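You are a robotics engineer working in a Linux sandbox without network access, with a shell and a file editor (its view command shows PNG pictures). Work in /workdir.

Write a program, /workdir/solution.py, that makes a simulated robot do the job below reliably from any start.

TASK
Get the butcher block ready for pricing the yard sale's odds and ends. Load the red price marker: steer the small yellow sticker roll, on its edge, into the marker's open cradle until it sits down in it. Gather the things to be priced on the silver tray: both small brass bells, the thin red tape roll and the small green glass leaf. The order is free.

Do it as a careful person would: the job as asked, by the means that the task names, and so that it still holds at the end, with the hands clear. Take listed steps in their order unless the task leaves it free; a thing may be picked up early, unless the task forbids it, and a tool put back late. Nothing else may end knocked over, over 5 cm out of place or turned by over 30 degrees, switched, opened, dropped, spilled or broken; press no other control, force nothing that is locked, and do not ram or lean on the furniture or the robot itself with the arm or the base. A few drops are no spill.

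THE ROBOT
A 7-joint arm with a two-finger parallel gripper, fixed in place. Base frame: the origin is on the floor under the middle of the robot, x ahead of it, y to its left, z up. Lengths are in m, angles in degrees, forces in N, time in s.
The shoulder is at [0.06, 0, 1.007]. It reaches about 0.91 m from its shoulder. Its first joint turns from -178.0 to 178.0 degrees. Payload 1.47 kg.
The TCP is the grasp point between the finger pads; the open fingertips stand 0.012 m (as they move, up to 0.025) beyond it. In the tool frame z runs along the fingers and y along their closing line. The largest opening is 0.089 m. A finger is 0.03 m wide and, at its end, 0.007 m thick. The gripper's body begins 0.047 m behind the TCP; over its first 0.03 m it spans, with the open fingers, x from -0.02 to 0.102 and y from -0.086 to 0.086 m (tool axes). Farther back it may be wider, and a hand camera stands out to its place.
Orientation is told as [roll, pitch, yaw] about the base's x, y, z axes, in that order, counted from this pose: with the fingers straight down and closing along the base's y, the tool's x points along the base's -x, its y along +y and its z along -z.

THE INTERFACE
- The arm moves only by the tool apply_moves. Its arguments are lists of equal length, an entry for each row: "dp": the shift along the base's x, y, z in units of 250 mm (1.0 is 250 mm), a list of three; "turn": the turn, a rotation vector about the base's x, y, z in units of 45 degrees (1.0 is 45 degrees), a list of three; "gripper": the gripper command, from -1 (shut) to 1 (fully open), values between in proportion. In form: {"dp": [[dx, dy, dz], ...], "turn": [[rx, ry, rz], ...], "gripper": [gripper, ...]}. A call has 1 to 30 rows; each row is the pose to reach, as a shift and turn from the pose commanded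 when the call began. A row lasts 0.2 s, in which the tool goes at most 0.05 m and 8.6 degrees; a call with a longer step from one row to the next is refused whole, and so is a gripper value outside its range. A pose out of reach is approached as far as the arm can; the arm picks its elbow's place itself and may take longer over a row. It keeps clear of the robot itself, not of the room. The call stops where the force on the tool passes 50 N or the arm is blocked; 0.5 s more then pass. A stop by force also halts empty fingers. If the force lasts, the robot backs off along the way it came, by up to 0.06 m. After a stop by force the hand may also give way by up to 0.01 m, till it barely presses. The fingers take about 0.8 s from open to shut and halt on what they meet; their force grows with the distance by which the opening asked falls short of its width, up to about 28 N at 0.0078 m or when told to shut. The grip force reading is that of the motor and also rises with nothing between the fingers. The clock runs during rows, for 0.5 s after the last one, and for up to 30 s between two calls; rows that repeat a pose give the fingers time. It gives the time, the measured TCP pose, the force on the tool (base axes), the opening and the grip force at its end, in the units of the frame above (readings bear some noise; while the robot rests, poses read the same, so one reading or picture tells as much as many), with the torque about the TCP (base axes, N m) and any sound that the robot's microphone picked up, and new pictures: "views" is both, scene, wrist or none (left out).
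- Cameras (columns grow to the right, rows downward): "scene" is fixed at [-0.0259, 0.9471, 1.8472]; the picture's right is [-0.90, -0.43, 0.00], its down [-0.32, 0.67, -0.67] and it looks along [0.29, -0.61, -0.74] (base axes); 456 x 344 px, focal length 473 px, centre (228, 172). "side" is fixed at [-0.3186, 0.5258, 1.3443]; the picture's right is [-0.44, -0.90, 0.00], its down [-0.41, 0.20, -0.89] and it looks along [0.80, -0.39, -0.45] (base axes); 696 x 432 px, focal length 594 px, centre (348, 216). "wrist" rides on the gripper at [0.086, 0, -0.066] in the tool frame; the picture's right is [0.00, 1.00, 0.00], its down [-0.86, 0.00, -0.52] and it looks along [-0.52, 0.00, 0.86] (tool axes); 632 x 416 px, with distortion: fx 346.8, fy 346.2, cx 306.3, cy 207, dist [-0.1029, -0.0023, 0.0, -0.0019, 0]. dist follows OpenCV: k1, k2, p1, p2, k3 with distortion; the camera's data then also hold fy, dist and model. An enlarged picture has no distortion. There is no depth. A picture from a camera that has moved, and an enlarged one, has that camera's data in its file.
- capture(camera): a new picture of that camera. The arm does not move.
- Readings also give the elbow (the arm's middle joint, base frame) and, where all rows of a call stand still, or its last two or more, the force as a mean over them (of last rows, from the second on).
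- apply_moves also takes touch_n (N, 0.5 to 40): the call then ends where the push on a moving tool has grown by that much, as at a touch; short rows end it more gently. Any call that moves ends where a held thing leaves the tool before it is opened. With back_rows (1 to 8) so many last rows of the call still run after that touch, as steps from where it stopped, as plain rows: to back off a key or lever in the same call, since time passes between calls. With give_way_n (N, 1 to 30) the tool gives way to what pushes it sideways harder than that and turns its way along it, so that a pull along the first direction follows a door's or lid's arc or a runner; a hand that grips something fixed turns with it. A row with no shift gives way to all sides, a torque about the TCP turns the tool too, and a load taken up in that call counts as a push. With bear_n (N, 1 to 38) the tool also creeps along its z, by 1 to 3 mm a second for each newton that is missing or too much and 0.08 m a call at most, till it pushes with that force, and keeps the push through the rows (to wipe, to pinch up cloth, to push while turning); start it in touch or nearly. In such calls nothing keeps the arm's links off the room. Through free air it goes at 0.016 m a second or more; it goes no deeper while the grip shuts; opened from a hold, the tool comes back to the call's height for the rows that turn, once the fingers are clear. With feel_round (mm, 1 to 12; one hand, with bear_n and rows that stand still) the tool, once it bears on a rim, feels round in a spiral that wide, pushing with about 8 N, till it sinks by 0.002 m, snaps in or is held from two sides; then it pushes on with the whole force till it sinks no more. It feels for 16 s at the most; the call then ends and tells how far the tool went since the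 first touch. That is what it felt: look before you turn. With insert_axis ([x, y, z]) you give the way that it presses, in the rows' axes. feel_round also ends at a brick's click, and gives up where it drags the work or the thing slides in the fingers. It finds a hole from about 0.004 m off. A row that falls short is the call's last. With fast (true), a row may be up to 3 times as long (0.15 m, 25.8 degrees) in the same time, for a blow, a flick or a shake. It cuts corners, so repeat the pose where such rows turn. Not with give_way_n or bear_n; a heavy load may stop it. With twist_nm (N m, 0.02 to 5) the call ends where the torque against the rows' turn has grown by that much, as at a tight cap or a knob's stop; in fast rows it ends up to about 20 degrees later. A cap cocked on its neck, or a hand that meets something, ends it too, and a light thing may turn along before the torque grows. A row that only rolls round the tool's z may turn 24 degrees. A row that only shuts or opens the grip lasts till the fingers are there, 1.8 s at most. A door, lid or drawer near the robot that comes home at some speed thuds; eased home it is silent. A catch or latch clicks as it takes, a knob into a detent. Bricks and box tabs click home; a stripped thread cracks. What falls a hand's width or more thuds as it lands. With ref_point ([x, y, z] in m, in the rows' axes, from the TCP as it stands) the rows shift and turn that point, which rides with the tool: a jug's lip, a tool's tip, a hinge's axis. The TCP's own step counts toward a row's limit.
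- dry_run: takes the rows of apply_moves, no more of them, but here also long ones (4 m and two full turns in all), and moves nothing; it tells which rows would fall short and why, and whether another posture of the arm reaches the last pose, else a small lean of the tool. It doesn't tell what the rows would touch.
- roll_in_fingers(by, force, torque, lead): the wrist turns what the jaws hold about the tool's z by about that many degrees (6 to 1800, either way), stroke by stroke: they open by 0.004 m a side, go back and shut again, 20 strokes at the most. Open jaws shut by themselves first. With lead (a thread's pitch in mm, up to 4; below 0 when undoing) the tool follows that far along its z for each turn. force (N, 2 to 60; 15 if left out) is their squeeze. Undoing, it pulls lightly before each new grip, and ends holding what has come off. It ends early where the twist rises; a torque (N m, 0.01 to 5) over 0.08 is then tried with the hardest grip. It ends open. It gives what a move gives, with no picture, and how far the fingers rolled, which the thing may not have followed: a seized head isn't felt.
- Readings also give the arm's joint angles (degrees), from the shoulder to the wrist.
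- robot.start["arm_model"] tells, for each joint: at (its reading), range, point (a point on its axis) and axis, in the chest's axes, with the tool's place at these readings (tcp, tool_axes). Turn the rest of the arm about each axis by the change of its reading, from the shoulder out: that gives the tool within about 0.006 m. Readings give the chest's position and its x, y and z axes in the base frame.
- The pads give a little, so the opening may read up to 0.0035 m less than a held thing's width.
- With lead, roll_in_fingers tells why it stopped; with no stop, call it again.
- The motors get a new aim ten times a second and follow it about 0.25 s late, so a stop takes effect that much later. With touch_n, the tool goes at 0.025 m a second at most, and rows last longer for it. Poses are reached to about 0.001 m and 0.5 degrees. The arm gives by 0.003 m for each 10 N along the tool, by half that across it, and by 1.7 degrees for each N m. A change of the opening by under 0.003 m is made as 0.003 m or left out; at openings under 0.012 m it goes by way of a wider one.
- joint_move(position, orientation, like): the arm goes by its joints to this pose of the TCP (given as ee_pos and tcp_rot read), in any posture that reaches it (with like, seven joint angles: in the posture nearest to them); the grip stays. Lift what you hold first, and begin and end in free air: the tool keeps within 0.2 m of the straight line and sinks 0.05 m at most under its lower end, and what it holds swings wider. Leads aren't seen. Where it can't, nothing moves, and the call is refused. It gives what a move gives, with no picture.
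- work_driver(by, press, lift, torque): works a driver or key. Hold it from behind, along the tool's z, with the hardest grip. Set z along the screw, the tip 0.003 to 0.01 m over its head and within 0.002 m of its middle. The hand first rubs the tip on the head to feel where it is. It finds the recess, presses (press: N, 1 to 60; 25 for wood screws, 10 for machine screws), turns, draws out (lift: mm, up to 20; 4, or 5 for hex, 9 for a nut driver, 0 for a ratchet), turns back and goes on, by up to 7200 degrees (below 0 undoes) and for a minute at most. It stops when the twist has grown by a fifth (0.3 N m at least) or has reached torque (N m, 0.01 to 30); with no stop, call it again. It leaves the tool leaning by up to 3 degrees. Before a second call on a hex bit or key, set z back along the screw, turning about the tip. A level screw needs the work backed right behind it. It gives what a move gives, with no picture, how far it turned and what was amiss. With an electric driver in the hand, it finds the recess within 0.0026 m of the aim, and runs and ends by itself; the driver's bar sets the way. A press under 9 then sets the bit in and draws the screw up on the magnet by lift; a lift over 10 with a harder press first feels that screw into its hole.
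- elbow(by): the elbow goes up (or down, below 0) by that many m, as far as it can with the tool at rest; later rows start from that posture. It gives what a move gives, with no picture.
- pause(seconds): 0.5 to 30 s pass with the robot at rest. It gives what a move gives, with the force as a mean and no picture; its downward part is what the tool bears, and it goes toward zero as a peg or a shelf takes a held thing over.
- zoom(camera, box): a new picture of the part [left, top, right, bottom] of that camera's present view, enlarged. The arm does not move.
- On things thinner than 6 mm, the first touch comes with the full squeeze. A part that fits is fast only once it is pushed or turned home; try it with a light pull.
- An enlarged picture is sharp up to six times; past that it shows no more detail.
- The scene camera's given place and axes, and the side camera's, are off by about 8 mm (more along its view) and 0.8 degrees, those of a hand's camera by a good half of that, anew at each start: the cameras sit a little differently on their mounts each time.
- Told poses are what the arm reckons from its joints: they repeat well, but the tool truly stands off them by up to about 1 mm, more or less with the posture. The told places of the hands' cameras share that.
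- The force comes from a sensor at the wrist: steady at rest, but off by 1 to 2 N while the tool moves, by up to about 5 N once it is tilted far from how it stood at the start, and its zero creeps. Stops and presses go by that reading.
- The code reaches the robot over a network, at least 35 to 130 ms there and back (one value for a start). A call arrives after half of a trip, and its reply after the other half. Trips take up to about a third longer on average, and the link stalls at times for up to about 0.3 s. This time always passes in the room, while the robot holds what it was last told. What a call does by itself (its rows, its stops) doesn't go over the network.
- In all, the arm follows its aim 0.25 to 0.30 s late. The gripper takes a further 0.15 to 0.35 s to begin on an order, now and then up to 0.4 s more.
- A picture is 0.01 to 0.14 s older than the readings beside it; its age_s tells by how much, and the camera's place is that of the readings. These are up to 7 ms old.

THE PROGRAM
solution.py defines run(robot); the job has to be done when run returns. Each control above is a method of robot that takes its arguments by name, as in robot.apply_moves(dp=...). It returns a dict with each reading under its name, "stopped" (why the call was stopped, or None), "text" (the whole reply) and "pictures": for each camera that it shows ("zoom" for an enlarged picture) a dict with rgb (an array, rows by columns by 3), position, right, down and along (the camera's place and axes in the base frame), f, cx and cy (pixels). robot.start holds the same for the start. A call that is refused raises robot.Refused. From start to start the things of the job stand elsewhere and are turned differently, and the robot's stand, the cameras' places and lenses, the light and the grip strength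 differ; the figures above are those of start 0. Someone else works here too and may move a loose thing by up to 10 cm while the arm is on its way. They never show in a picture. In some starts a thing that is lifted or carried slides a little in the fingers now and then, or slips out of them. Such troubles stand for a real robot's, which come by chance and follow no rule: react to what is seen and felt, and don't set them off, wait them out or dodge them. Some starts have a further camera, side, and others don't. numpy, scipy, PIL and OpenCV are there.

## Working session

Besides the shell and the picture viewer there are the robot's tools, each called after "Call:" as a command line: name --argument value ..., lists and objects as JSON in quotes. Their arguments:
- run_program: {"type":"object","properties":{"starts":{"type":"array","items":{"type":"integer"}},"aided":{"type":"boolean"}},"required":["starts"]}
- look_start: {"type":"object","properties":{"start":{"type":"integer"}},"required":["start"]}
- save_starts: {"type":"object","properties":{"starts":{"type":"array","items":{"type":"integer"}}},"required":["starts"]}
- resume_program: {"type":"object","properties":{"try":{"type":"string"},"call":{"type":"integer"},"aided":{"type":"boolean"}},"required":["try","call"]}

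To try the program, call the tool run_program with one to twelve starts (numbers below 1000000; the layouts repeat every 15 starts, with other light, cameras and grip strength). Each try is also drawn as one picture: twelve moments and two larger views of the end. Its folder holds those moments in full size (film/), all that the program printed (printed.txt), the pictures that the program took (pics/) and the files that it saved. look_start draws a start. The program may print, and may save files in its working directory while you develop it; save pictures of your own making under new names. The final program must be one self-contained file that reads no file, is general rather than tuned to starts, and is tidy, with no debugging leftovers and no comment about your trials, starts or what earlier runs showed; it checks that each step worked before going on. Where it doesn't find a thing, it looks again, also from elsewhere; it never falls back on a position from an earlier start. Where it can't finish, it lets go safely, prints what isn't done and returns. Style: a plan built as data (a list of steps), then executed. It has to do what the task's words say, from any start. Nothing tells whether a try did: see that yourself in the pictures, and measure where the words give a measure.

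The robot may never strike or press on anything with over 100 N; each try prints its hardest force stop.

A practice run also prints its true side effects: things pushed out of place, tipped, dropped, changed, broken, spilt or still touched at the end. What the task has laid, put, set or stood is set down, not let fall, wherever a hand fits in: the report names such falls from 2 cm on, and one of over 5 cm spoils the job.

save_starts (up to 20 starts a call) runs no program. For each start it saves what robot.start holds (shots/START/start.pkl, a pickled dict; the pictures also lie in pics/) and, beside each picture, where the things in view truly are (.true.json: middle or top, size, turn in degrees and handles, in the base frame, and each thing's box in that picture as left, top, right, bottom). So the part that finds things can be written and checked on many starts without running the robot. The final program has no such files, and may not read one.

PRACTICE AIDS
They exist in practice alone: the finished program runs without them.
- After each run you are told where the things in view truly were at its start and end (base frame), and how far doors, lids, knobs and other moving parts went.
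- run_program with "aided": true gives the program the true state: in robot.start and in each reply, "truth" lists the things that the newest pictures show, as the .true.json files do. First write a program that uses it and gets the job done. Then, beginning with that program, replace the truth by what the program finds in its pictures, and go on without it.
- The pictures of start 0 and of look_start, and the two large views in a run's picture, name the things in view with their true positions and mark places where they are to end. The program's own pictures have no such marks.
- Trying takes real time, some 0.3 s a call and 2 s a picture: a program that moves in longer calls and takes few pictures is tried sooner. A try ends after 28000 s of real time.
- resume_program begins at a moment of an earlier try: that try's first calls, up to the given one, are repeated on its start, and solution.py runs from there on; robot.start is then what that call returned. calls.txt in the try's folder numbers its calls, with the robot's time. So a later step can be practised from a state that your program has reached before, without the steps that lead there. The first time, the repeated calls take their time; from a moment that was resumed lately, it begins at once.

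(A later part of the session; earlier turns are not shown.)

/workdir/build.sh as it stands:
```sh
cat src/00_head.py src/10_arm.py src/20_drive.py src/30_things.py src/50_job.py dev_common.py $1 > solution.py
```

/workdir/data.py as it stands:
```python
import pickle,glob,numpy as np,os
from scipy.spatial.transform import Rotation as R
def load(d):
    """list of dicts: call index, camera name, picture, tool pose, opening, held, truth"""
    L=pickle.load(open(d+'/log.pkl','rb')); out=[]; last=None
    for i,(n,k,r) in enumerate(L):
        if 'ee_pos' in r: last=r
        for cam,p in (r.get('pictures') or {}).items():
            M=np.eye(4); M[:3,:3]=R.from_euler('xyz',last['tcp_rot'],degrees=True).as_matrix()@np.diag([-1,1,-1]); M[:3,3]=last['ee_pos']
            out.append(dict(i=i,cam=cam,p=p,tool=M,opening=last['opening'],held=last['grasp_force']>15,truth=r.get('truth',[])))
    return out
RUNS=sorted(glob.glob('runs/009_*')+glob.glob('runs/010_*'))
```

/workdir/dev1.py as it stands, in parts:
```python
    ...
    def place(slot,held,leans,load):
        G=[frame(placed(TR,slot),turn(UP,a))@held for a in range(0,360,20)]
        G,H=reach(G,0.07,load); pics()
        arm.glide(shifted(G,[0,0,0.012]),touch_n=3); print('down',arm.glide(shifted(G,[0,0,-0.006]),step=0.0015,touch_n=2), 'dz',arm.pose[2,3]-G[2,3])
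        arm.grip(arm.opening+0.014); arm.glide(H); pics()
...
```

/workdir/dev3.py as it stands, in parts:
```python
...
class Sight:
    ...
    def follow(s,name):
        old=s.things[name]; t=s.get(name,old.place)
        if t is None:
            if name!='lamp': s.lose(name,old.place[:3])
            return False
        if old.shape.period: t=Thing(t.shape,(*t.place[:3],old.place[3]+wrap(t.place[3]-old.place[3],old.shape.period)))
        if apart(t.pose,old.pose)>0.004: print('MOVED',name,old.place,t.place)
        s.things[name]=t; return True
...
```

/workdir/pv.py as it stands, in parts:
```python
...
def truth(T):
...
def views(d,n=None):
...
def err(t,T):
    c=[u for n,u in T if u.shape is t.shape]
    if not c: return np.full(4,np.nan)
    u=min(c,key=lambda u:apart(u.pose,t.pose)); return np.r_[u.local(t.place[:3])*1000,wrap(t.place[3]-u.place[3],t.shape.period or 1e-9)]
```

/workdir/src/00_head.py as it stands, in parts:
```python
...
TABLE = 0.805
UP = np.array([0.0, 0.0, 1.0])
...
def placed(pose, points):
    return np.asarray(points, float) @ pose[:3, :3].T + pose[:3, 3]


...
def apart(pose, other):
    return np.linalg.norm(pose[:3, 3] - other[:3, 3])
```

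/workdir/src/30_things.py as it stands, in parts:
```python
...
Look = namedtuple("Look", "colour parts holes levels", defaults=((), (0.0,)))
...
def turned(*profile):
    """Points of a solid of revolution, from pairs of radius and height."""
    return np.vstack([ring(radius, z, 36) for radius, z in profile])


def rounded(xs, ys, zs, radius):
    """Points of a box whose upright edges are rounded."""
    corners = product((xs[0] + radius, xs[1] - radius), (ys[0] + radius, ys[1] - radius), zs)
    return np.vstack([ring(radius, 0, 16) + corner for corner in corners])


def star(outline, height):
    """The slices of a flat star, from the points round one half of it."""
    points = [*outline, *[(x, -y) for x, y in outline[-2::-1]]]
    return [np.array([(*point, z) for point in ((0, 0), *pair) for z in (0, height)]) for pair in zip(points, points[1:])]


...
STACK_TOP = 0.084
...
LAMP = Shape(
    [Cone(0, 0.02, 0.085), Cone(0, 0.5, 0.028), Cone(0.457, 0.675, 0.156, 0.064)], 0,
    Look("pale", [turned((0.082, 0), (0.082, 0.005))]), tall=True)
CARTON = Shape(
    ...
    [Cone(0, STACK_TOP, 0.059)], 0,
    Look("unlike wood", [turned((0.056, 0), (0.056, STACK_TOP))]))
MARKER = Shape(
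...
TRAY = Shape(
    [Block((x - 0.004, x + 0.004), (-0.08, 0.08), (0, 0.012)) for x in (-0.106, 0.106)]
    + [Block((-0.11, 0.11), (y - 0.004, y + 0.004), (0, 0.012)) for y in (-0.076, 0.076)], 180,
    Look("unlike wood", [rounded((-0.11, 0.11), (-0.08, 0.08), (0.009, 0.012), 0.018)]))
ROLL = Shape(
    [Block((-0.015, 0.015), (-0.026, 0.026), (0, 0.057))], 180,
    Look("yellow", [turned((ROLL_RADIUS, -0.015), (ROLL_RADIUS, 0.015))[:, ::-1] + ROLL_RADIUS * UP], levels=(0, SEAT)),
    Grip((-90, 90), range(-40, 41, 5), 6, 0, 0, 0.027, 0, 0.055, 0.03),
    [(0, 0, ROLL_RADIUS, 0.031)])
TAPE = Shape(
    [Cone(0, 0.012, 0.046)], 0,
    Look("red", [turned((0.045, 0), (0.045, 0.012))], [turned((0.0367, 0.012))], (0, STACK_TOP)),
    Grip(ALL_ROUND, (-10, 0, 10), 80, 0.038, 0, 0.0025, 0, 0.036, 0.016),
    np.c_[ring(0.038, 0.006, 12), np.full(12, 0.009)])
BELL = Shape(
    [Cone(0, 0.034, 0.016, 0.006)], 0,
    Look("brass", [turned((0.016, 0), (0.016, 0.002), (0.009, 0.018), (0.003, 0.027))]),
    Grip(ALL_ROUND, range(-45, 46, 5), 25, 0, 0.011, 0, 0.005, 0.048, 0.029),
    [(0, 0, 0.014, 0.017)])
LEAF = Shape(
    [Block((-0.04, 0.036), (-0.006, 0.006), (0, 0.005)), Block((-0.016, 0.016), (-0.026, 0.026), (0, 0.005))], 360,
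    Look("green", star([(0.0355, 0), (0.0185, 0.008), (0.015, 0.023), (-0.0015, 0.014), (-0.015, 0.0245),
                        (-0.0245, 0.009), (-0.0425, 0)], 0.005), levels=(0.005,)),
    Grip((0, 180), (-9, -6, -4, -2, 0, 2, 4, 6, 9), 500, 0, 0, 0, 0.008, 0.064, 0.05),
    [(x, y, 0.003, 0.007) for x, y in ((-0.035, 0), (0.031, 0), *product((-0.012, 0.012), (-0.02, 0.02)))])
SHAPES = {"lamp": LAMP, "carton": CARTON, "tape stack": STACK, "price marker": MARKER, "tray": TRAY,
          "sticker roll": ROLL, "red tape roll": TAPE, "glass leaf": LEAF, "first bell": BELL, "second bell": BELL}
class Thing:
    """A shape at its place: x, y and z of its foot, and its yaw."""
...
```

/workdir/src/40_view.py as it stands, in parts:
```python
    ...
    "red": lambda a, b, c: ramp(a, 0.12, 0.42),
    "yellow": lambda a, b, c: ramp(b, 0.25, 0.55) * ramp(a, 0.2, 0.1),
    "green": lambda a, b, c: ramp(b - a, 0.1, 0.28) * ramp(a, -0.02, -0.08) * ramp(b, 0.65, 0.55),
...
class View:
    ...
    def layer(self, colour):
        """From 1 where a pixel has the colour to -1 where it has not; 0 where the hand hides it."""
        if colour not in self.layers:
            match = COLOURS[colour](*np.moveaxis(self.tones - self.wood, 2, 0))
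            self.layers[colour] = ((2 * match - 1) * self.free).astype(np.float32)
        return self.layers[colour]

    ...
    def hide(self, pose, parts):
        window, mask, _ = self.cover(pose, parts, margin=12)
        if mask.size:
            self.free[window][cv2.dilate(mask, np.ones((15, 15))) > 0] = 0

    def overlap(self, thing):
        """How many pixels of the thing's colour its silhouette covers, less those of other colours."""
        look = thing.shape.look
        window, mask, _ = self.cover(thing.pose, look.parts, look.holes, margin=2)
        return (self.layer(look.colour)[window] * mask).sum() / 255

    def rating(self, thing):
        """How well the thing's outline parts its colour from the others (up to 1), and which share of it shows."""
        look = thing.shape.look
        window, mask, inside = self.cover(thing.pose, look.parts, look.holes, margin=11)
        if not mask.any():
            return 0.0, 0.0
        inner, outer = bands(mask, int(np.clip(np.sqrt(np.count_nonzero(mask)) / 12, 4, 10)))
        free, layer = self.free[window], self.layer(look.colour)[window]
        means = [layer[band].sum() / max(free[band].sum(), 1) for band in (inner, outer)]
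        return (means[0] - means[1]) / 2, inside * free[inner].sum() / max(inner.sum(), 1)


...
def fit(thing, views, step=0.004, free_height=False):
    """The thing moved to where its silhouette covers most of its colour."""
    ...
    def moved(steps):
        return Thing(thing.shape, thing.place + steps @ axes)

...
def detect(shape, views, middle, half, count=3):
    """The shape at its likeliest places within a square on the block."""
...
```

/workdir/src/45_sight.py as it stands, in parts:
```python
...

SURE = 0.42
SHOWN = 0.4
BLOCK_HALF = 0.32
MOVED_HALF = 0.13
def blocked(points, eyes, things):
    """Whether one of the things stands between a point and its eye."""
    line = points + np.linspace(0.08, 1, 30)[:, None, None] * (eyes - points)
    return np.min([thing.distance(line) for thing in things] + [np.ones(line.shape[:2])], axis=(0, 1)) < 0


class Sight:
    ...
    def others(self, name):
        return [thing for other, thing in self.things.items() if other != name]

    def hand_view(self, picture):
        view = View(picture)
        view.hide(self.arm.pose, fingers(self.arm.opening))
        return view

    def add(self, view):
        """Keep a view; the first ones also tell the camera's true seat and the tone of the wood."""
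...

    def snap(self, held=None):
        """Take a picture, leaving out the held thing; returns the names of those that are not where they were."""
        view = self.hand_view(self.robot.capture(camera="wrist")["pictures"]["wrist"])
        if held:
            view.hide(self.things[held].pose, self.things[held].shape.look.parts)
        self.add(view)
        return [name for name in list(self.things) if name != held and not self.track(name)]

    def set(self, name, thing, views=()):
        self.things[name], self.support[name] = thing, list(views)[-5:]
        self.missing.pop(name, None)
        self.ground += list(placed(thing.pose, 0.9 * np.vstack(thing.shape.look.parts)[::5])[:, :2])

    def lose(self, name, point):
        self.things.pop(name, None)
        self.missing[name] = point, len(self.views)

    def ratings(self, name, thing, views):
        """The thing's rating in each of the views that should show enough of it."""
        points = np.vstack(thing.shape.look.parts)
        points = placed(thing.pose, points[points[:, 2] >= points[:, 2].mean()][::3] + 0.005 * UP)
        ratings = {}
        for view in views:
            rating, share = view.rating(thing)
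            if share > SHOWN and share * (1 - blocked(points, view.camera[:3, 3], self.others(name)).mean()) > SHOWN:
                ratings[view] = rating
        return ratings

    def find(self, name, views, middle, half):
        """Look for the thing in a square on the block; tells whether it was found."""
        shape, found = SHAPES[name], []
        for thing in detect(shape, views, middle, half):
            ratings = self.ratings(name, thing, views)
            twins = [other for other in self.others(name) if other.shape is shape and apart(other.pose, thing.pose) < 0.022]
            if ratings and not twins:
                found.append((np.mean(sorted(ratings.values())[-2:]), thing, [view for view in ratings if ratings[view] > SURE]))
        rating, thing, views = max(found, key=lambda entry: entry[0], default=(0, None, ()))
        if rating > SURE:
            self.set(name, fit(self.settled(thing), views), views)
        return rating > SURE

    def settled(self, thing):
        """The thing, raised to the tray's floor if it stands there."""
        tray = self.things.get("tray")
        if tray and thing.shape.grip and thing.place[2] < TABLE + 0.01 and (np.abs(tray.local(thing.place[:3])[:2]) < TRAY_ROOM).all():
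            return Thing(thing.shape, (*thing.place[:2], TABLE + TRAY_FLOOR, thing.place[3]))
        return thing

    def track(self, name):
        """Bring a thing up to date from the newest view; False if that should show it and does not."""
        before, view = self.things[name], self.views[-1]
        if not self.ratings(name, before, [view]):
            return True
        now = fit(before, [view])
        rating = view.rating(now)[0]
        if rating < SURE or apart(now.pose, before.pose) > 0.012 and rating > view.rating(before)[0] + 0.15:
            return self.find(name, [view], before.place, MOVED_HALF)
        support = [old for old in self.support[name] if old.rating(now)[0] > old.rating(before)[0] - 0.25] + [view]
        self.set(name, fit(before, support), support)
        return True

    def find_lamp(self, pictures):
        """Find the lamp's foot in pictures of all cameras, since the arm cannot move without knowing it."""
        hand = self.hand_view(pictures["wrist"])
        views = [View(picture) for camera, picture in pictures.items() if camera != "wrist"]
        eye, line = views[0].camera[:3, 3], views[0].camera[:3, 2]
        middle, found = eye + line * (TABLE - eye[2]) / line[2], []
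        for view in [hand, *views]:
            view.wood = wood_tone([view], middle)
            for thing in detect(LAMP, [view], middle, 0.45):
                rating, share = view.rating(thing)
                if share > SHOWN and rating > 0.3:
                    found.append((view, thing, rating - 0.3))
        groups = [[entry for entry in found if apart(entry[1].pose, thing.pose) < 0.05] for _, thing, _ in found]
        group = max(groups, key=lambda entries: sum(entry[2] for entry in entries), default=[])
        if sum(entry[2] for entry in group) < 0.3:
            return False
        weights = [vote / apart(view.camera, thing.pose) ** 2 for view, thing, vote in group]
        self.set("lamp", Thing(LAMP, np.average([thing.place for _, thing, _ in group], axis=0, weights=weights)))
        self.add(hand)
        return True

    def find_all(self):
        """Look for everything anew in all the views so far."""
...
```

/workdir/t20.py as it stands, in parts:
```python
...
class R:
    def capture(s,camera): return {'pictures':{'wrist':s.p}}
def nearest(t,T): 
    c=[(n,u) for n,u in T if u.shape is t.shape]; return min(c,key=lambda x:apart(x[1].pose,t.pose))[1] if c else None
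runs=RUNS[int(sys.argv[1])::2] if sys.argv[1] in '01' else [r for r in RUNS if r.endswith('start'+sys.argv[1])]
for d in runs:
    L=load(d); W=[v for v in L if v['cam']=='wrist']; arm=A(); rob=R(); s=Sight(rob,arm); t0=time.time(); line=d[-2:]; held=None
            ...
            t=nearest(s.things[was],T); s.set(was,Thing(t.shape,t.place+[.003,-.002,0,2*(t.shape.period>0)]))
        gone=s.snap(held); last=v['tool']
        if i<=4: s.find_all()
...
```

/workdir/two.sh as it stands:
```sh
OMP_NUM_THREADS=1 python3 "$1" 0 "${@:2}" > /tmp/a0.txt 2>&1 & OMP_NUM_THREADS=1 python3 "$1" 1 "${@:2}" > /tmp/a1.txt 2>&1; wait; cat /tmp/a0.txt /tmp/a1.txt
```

View /workdir/v/a.png

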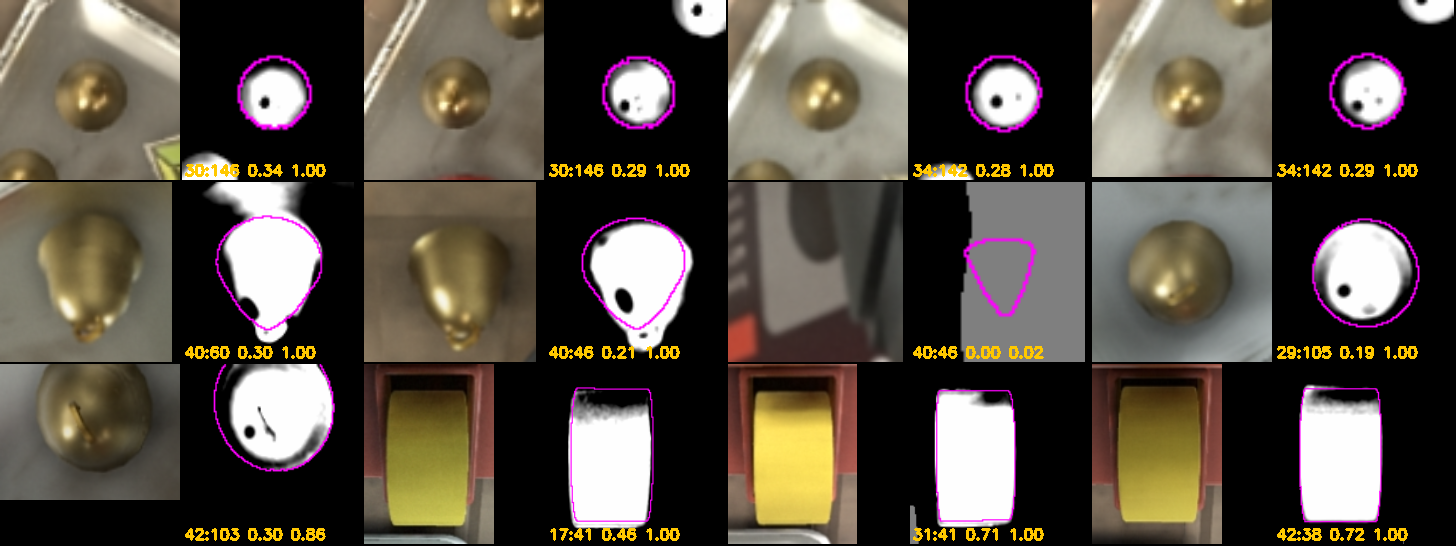

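```bash
cd /workdir && sed -i 's/"yellow": lambda a, b, c: ramp(b, 0.25, 0.55) \* ramp(a, 0.2, 0.1),/"yellow": lambda a, b, c: ramp(b, 0.25, 0.55) * ramp(a, 0.5, 0.35),/' src/40_view.py && cat > t22.py <<'E'
from pv import *
D=[]
for d in RUNS[4:16:2]:
    V,_=views(d)
    for w in V:
        for n,t in w.truth:
            if t.shape in (BELL,ROLL,TAPE,LEAF,TRAY,LAMP) and w.rating(t)[1]>0.9 and w.rating(t)[0]>0.15: w.layer(t.shape.look.colour); D.append((w,t))
        w.tones=None
def tune(name,shape,make,x0,sel=lambda t:True):
    S=[(w,t) for w,t in D if t.shape is shape and sel(t)]
    def f(x):
        sh=shape._replace(look=make(x/1000))
        return -sum(w.overlap(Thing(sh,t.place))*apart(w.camera,t.pose) for w,t in S)
    x0=np.array(x0,float); r=optimize.minimize(f,x0,method='Nelder-Mead',options=dict(initial_simplex=np.vstack([x0,x0+1.5*np.eye(len(x0))]),xatol=0.1,fatol=1e9,maxfev=250))
    print(name,len(S),r.x.round(1),f(x0).round(),r.fun.round(),flush=True)
bell=lambda x:Look('brass',[turned((x[0],0.001),(x[1],0.012),(x[2],0.023),(0.001,x[3]))])
tune('bell table',BELL,bell,[16,11,7,30],lambda t:t.place[2]<TABLE+0.003)
tune('bell tray',BELL,bell,[16,11,7,30],lambda t:t.place[2]>TABLE+0.003)
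tune('roll',ROLL,lambda x:Look('yellow',[turned((x[0],-x[1]),(x[0],x[1]))[:,::-1]+x[2]*UP]),[28.5,15,28.5],lambda t:t.place[2]<TABLE+0.003)
tune('seated',ROLL,lambda x:Look('yellow',[turned((x[0],-x[1]),(x[0],x[1]))[:,::-1]+x[2]*UP]),[28.5,15,28.5],lambda t:t.place[2]>TABLE+0.003)
tune('tape',TAPE,lambda x:Look('red',[turned((x[0],x[1]),(x[0],x[2]))],[turned((x[3],x[4]))]),[45,0,12,36.7,12])
tune('lamp',LAMP,lambda x:Look('pale',[turned((x[0],x[1]),(x[0],x[2]))]),[82,0,5])
tune('tray',TRAY,lambda x:Look('unlike wood',[rounded((-x[0],x[0]),(-x[1],x[1]),(x[2],x[3]),x[4])]),[110,80,9,12,18])
tune('leaf',LEAF,lambda x:Look('green',star([(x[0],0),x[1:3],x[3:5],x[5:7],x[7:9],x[9:11],(x[11],0)],x[12])),[35.5,18.5,8,15,23,-1.5,14,-15,24.5,-24.5,9,-42.5,5])
E
python3 t22.py
```

```text
bell table 51 [15.  10.6  7.  34.1] -12735.0 -13252.0
bell tray 55 [14.5  7.9  6.6 33.9] -19389.0 -21218.0
roll 18 [28.3 14.6 29.2] -17413.0 -17489.0
seated 9 [29.7 15.4 27.1] -11529.0 -11751.0
tape 31 [45.4  2.2  9.9 36.8 11.7] -29894.0 -30460.0
lamp 22 [82.7  6.4  6.3] -124043.0 -125407.0
tray 8 [110.6  80.4  11.5  11.3  21.7] -77008.0 -77115.0
leaf 31 [ 30.3  16.3   9.4  13.3  20.8  -0.5  13.4 -15.8  23.  -22.5   9.4 -38.4   7.1] -19905.0 -20984.0
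```

```bash
cd /workdir && python3 - <<'E'
s=open('src/30_things.py').read()
s=s.replace('turned((0.016, 0), (0.016, 0.002), (0.009, 0.018), (0.003, 0.027))','turned((0.0148, 0.001), (0.0068, 0.023), (0.001, 0.034))')
s=s.replace('[turned((0.045, 0), (0.045, 0.012))], [turned((0.0367, 0.012))]','[turned((0.0452, 0.002), (0.0452, 0.011))], [turned((0.0368, 0.012))]')
s=s.replace('turned((0.082, 0), (0.082, 0.005))','turned((0.0825, 0.006))')
s=s.replace('(0.009, 0.012), 0.018)','(0.011, 0.012), 0.021)')
s=s.replace('turned((0.056, 0), (0.056, STACK_TOP))','turned((0.057, 0), (0.057, STACK_TOP))')
s=s.replace('''star([(0.0355, 0), (0.0185, 0.008), (0.015, 0.023), (-0.0015, 0.014), (-0.015, 0.0245),
                        (-0.0245, 0.009), (-0.0425, 0)], 0.005)''','''star([(0.031, 0), (0.0165, 0.009), (0.0135, 0.021), (-0.0005, 0.0135), (-0.0155, 0.023),
                        (-0.0225, 0.009), (-0.0385, 0)], 0.006)''')
open('src/30_things.py','w').write(s)
s=open('src/40_view.py').read()
s=s.replace('/ 12, 4, 10)))','/ 8, 4, 11)))').replace('margin=11)','margin=12)')
open('src/40_view.py','w').write(s)
s=open('src/45_sight.py').read()
a=s.index('    def snap('); b=s.index('    def set(')
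s=s[:a]+'''    def snap(self, held=None):
        """Take a picture, leaving out the held thing, and note what it plainly shows to have been moved."""
        view = self.hand_view(self.robot.capture(camera="wrist")["pictures"]["wrist"])
        if held:
            view.hide(self.things[held].pose, self.things[held].shape.look.parts)
        self.add(view)
        for name, thing in list(self.things.items()):
            if name not in (held, "lamp") and any(rating < 0.2 for rating, _, _ in self.ratings(name, thing, [view])):
                self.find(name, [view], thing.place, MOVED_HALF, PLAIN)

'''+s[b:]
a=s.index('    def ratings('); b=s.index('    def settled(')
s=s[:a]+'''    def ratings(self, name, thing, views):
        """Rating, visible share and view, for each of the views that should show enough of the thing; the best first."""
        points = np.vstack(thing.shape.look.parts)
        points = placed(thing.pose, points[points[:, 2] >= points[:, 2].mean() - 1e-6][::3] + 0.005 * UP)
        rows = []
        for view in views:
            rating, share = view.rating(thing)
            if share > SHOWN:
                rows.append((rating, share * (1 - blocked(points, view.camera[:3, 3], self.others(name)).mean()), view))
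        return sorted((row for row in rows if row[1] > SHOWN), key=lambda row: -row[0])

    def find(self, name, views, middle, half, sure=SURE):
        """Look for the thing in a square on the block; tells whether it was found."""
        shape, found = SHAPES[name], []
        for thing in detect(shape, views, middle, half):
            rows = self.ratings(name, thing, views)
            good = [row for row in rows if row[0] > sure]
            twin = any(other.shape is shape and apart(other.pose, thing.pose) < 0.022 for other in self.others(name))
            if sum(share for _, share, _ in good) > 0.75 and not twin:
                found.append((np.mean([rating for rating, _, _ in rows[:2]]), thing, [view for _, _, view in good]))
        rating, thing, views = max(found, key=lambda entry: entry[0], default=(0, None, ()))
        if rating > sure:
            self.set(name, fit(self.settled(thing), views), views)
        return rating > sure

'''+s[b:]
a=s.index('    def track('); b=s.index('    def find_lamp(')
s=s[:a]+'''    def follow(self, name):
        """Bring a thing's place up to date from the newest view; it is lost if that should show it and does not."""
        before, view = self.things[name], self.views[-1]
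        if not self.ratings(name, before, [view]):
            return True
        now = fit(before, [view])
        rating = view.rating(now)[0]
        if rating < SURE or apart(now.pose, before.pose) > 0.012 and rating > view.rating(before)[0] + 0.15:
            if not self.find(name, [view], before.place, MOVED_HALF):
                self.lose(name, before.place[:3])
            return name in self.things
        support = [old for old in self.support[name] if old is not view and old.rating(now)[0] > old.rating(before)[0] - 0.25]
        self.set(name, fit(before, support + [view]), support + [view])
        return True

'''+s[b:]
s=s.replace('SURE = 0.42\n','SURE = 0.42\nPLAIN = 0.65\n')
open('src/45_sight.py','w').write(s)
s=open('t20.py').read()
a=s.index('        gone=s.snap')
s=s[:a]+'''        old=dict(s.things); s.snap(held); last=v['tool']
        if i<=4: s.find_all()
        if i==4:
            line+=' missing%s'%list(s.missing)
            for n,t in truth(L[0]['truth'])+[x for u in W[:5] for x in truth(u['truth'])]:
                if 'bell' in n and 'second bell' in s.missing and apart(t.pose,s.things['first bell'].pose)>0.03: n='second bell'
                if n in s.missing: s.set(n,t)
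        if i<4: continue
        if i>4: line+=''.join(' BG#%d %s'%(v['i'],n) for n in s.things if n!=held and s.things[n] is not old[n])
        tgt=None
        if held: tgt='price marker' if held=='sticker roll' else 'tray'
        elif was: tgt=was
        elif i>4:
            c=[n for n in s.things if s.things[n].shape.grip and np.linalg.norm(s.things[n].place[:3]-placed(v['tool'],(0,0,.1)))<0.06]
            if c: tgt=min(c,key=lambda n:np.linalg.norm(s.things[n].place[:3]-placed(v['tool'],(0,0,.1))))
        if tgt:
            t=s.things[tgt]; r=s.ratings(tgt,t,s.views[-1:])
            if not r: line+=' UNSEEN#%d %s %.2f'%(v['i'],tgt,s.views[-1].rating(t)[1])
            if not s.follow(tgt): line+=' LOST#%d %s %.2f'%(v['i'],tgt,r[0][0]); s.set(tgt,nearest(t,T))
            elif r: RES.append((tgt.split()[-1]+tgt[0]*('roll' in tgt)+' after'*bool(was and not held),*s.views[-1].rating(s.things[tgt]),*err(s.things[tgt],T)))
        for n,t in s.things.items():
            if n==held or i>4 and t is old[n]: continue
            e=err(t,T); lim=(2.5,2.5) if n==tgt else (5,4)
            if np.linalg.norm(e[:2])>lim[0] or abs(e[3])>lim[1] or abs(e[2])>3: line+=' #%d%s:%s%s'%(v['i'],'N'*int(n==tgt),n.split()[-1][:4]+n[0],str(e.round().astype(int)).replace('  ',' '))
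    print(line[:500],'%.0fs'%(time.time()-t0),flush=True)
for k in sorted({r[0] for r in RES}):
    X=np.array([r[1:] for r in RES if r[0]==k]); print('%-12s n %d rating min %.2f share min %.2f mean'%(k,len(X),X[:,0].min(),X[:,1].min()),np.nanmean(X[:,2:],0).round(1),'sd',np.nanstd(X[:,2:],0).round(1))
'''
s=s.replace('runs=RUNS','RES=[]\nruns=RUNS')
open('t20.py','w').write(s)
E
bash two.sh t20.py
```

```text
17 missing[] UNSEEN#98 tray 0.33 UNSEEN#127 tray 0.38 UNSEEN#148 tray 0.36 UNSEEN#178 tray 0.41 25s
24 missing[] UNSEEN#36 price marker 0.57 #42N:rolls[2 2 0 1] #45N:rolls[2 2 0 0] UNSEEN#52 price marker 0.57 #58N:rolls[2 2 0 0] #139N:bells[2 2 0 0] #147N:rollr[3 0 0 0] UNSEEN#157 tray 0.28 UNSEEN#186 tray 0.36 25s
30 missing[] UNSEEN#137 tray 0.35 23s
34 missing[] UNSEEN#54 tray 0.35 UNSEEN#133 tray 0.37 25s
36 missing['tape stack', 'price marker', 'red tape roll'] BG#36 sticker roll UNSEEN#66 tray 0.35 UNSEEN#98 tray 0.39 BG#105 first bell UNSEEN#123 tray 0.28 25s
38 missing[] #40N:rolls[ 0 -4 0 0] LOST#57 tray 0.04 UNSEEN#90 tray 0.40 UNSEEN#112 tray 0.26 UNSEEN#140 tray 0.40 23s
41 missing[] UNSEEN#32 price marker 0.56 26s
43 missing[] UNSEEN#34 price marker 0.53 #40N:rolls[1 3 0 0] UNSEEN#103 tray 0.26 24s
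bell         n 17 rating min 0.59 share min 1.00 mean [ 0.6 -0.6  0.   0. ] sd [0.7 0.8 0.  0. ]
bell after   n 16 rating min 0.57 share min 1.00 mean [0.4 0.1 0.  0. ] sd [0.8 1.2 0.  0. ]
leaf         n 8 rating min 0.86 share min 1.00 mean [ 0.2 -0.6  0.   0.1] sd [1.2 0.6 0.  0.1]
leaf after   n 8 rating min 0.89 share min 1.00 mean [-0.3 -0.6  0.  -0.1] sd [1.  0.3 0.  0.3]
marker       n 4 rating min 0.77 share min 0.56 mean [ 0.4  0.2  0.  -0.3] sd [0.4 1.1 0.  0.3]
rollr        n 8 rating min 0.87 share min 0.93 mean [0.5 0.3 0.  0. ] sd [1.1 0.3 0.  0. ]
rollr after  n 8 rating min 0.77 share min 0.92 mean [ 0.3 -0.4  0.   0. ] sd [0.8 0.5 0.  0. ]
rolls        n 9 rating min 0.83 share min 1.00 mean [0.8 0.2 0.4 0.1] sd [0.7 1.3 0.2 0.2]
rolls after  n 8 rating min 0.74 share min 1.00 mean [0.7 0.9 0.  0.3] sd [0.8 2.  0.  0.3]
tray         n 16 rating min 0.50 share min 0.43 mean [ 0.3  0.7  0.  -0.2] sd [0.9 0.5 0.  0.4]
18 missing[] BG#38 sticker roll UNSEEN#48 price marker 0.55 #54N:rolls[0 3 0 0] #97N:trayt[-1 2 0 0] UNSEEN#157 first bell 0.00 UNSEEN#167 tray 0.28 27s
29 missing[] UNSEEN#33 price marker 0.53 UNSEEN#49 price marker 0.53 UNSEEN#175 tray 0.41 25s
31 missing['tray'] UNSEEN#109 tray 0.26 23s
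35 missing[] 23s
37 missing[] UNSEEN#35 price marker 0.55 UNSEEN#109 tray 0.25 24s
40 missing[] #46N:bells[ 3 -1 0 0] #60N:bells[3 1 0 0] LOST#108 tray 0.50 UNSEEN#136 tray 0.42 #142N:leafg[-1 -2 0 0] 23s
42 missing[] UNSEEN#52 tray 0.31 UNSEEN#82 tray 0.38 UNSEEN#103 tray 0.47 UNSEEN#135 tray 0.38 24s
51 missing['second bell'] UNSEEN#35 price marker 0.28 24s
bell         n 16 rating min 0.57 share min 1.00 mean [ 0.4 -0.3  0.   0. ] sd [0.9 0.9 0.  0. ]
bell after   n 15 rating min 0.62 share min 1.00 mean [0.2 0.1 0.  0. ] sd [1.1 0.6 0.  0. ]
leaf         n 8 rating min 0.88 share min 1.00 mean [-0.  -0.3  0.  -0. ] sd [0.9 0.6 0.  0.1]
leaf after   n 8 rating min 0.83 share min 1.00 mean [ 0.2 -0.2  0.   0.2] sd [0.9 0.9 0.  0.3]
marker       n 4 rating min 0.80 share min 0.56 mean [ 0.6  0.1  0.  -0.4] sd [0.7 0.5 0.  0.1]
rollr        n 7 rating min 0.90 share min 0.91 mean [-0.2  0.3  0.   0. ] sd [0.4 0.4 0.  0. ]
rollr after  n 8 rating min 0.73 share min 0.90 mean [-0.1  0.3  0.   0. ] sd [0.7 0.4 0.  0. ]
rolls        n 10 rating min 0.74 share min 1.00 mean [0.1 0.7 0.3 0.1] sd [0.7 1.2 0.4 0.3]
rolls after  n 9 rating min 0.74 share min 1.00 mean [0.1 1.2 0.  0. ] sd [0.6 1.  0.  0.4]
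tray         n 25 rating min 0.55 share min 0.50 mean [ 0.   0.6  0.  -0.1] sd [1.1 0.8 0.  0.4]
```

```bash
cd /workdir && cat > t23.py <<'E'
from pv import *
import collections
FP=collections.defaultdict(list); H=collections.defaultdict(list)
for d in RUNS[4+int(sys.argv[1])::2]:
    V,lamp=views(d); 
    for w in V[::2]:
        if w.held: continue
        for n,sh in list(SHAPES.items())[1:-1]:
            for t in detect(sh,[w],lamp.place,0.32):
                r,s=w.rating(t); e=err(t,w.truth)
                if s>0.75 and r>0.25 and not (np.linalg.norm(e[:3])<15 and abs(e[3])<15): FP[n].append((round(r,2),d[-2:],w.i,'%.2f,%.2f'%tuple((t.place-lamp.place)[:2]),'%.0f'%np.linalg.norm(e[:3])))
    seen=[]
    for w in V:
        for n,t in w.truth:
            if t.shape.grip and not any(apart(t.pose,u.pose)<0.002 for u in seen):
                seen.append(t); S=[v for v in V if any(apart(u.pose,t.pose)<0.002 for _,u in v.truth) and v.rating(t)[0]>0.42 and v.rating(t)[1]>0.75][-5:]
                D=np.array([(v.camera[:3,3]-t.place[:3])/apart(v.camera,t.pose) for v in S])
                if len(S)>1 and (D@D.T).min()<0.93:
                    H[n,round(t.place[2]-TABLE,2)].append(round(1000*(fit(Thing(t.shape,t.place+[0,0,.002,0]),S,free_height=True).place[2]-t.place[2])))
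for n in FP: print(n,sorted(FP[n])[::-1][:4])
for k in sorted(H): print(k,H[k])
E
bash two.sh t23.py | sed 's/np.float[0-9]*//g'
```

```text
carton [((0.57), '43', 0, '0.14,0.11', 'nan'), ((0.57), '43', 0, '0.14,0.11', 'nan'), ((0.46), '34', 0, '0.06,-0.35', 'nan'), ((0.45), '34', 0, '0.06,-0.35', 'nan')]
price marker [((0.57), '43', 0, '-0.23,-0.03', '78'), ((0.55), '43', 10, '-0.24,-0.03', '76'), ((0.55), '43', 10, '-0.23,-0.03', '77'), ((0.55), '30', 9, '-0.24,-0.03', '77')]
tray [((0.48), '43', 59, '-0.12,0.26', '45'), ((0.46), '43', 138, '-0.13,0.26', '44'), ((0.45), '43', 138, '-0.13,0.26', '43'), ((0.44), '41', 149, '-0.13,0.26', '44')]
sticker roll [((0.61), '36', 0, '0.08,0.13', '1'), ((0.58), '36', 0, '0.08,0.13', '1'), ((0.49), '36', 0, '0.03,0.08', '87'), ((0.48), '36', 0, '0.03,0.08', '87')]
red tape roll [((0.33), '43', 0, '-0.14,-0.22', '98'), ((0.33), '43', 0, '-0.14,-0.22', '98'), ((0.32), '30', 96, '-0.23,-0.07', '117'), ((0.31), '30', 0, '-0.14,-0.22', '98')]
first bell [((0.39), '41', 18, '0.01,-0.19', '180'), ((0.34), '38', 0, '-0.02,-0.31', '285'), ((0.33), '43', 0, '0.01,-0.19', '178'), ((0.33), '38', 0, '0.01,-0.19', '179')]
tape stack [((0.53), '34', 19, '0.01,0.03', 'nan'), ((0.5), '43', 10, '-0.03,0.02', '245'), ((0.46), '30', 9, '-0.03,0.02', '241'), ((0.45), '38', 10, '-0.01,-0.03', '217')]
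glass leaf [((0.59), '34', 19, '0.21,-0.25', '7'), ((0.3), '34', 0, '-0.03,-0.31', '245')]
('first bell', (0.0)) [1, 3, -1, -1, -1, 0, 1, -1, 0, 0, 1, 0]
('first bell', (0.01)) [1, 1, -2, -1, -2, -2, -2, -2, -2, -1, -1, 0]
('glass leaf', (0.01)) [3, 2, 1, 0, 0, 0, 1, -1, 1, 0, 1, 0]
('red tape roll', (0.01)) [3, 0, -1, -1, 0, -1]
('red tape roll', (0.08)) [1, 0, 0, 0, 0]
('sticker roll', (-0.0)) [2, -1, 1, -1, 0, 1]
('sticker roll', (0.05)) [0]
carton [((0.67), '37', 0, '0.12,0.11', 'nan'), ((0.53), '51', 0, '0.11,-0.13', 'nan'), ((0.53), '51', 0, '0.11,-0.13', 'nan'), ((0.52), '31', 0, '0.08,-0.32', 'nan')]
tape stack [((0.7), '51', 0, '-0.17,0.17', 'nan'), ((0.6), '35', 21, '0.03,-0.01', 'nan'), ((0.5), '42', 144, '-0.02,0.03', 'nan'), ((0.47), '40', 7, '-0.03,0.02', 'nan')]
tray [((0.48), '40', 60, '-0.09,0.22', '44'), ((0.48), '37', 147, '-0.13,0.26', '41'), ((0.46), '31', 147, '-0.13,0.26', '41'), ((0.44), '40', 145, '-0.09,0.22', '41')]
sticker roll [((0.76), '37', 0, '-0.13,0.08', '1'), ((0.58), '42', 0, '-0.14,0.04', '64'), ((0.56), '51', 0, '0.05,0.12', '61'), ((0.54), '35', 11, '-0.14,0.09', '51')]
glass leaf [((0.34), '35', 101, '-0.03,-0.29', '248'), ((0.31), '40', 98, '-0.04,-0.29', '253'), ((0.3), '42', 0, '0.04,-0.31', '184'), ((0.29), '31', 0, '0.07,-0.32', '162')]
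first bell [((0.43), '31', 99, '-0.31,-0.28', '586'), ((0.36), '51', 0, '-0.19,-0.01', '178'), ((0.35), '35', 21, '0.01,-0.19', '180'), ((0.35), '31', 0, '0.01,-0.19', '179')]
price marker [((0.55), '40', 7, '-0.24,-0.03', '77'), ((0.55), '40', 7, '-0.24,-0.03', '76'), ((0.54), '37', 7, '-0.24,-0.03', '77'), ((0.54), '37', 7, '-0.24,-0.03', '76')]
red tape roll [((0.33), '35', 0, '-0.15,-0.23', '99'), ((0.32), '35', 101, '-0.23,-0.08', '116'), ((0.32), '35', 0, '-0.15,-0.23', '99'), ((0.3), '40', 98, '-0.23,-0.08', '115')]
('first bell', (0.0)) [0, 0, 1, 0, -1, -1, 1, 0, -1, -1, 0, 0]
('first bell', (0.01)) [-1, 0, -2, -1, -1, -2, 0, -1, -1, -3, 0, -1]
('glass leaf', (0.01)) [2, 1, 0, 1, 1, 0, 2, 2, 0, 1, 1, 0]
('red tape roll', (0.01)) [0, 0, -1, 0, 0]
('red tape roll', (0.08)) [0, 0, -1, 0, -1, -1]
('sticker roll', (-0.0)) [0, 0, 0, 1, -1, 0]
('sticker roll', (0.05)) [2, 0]
```

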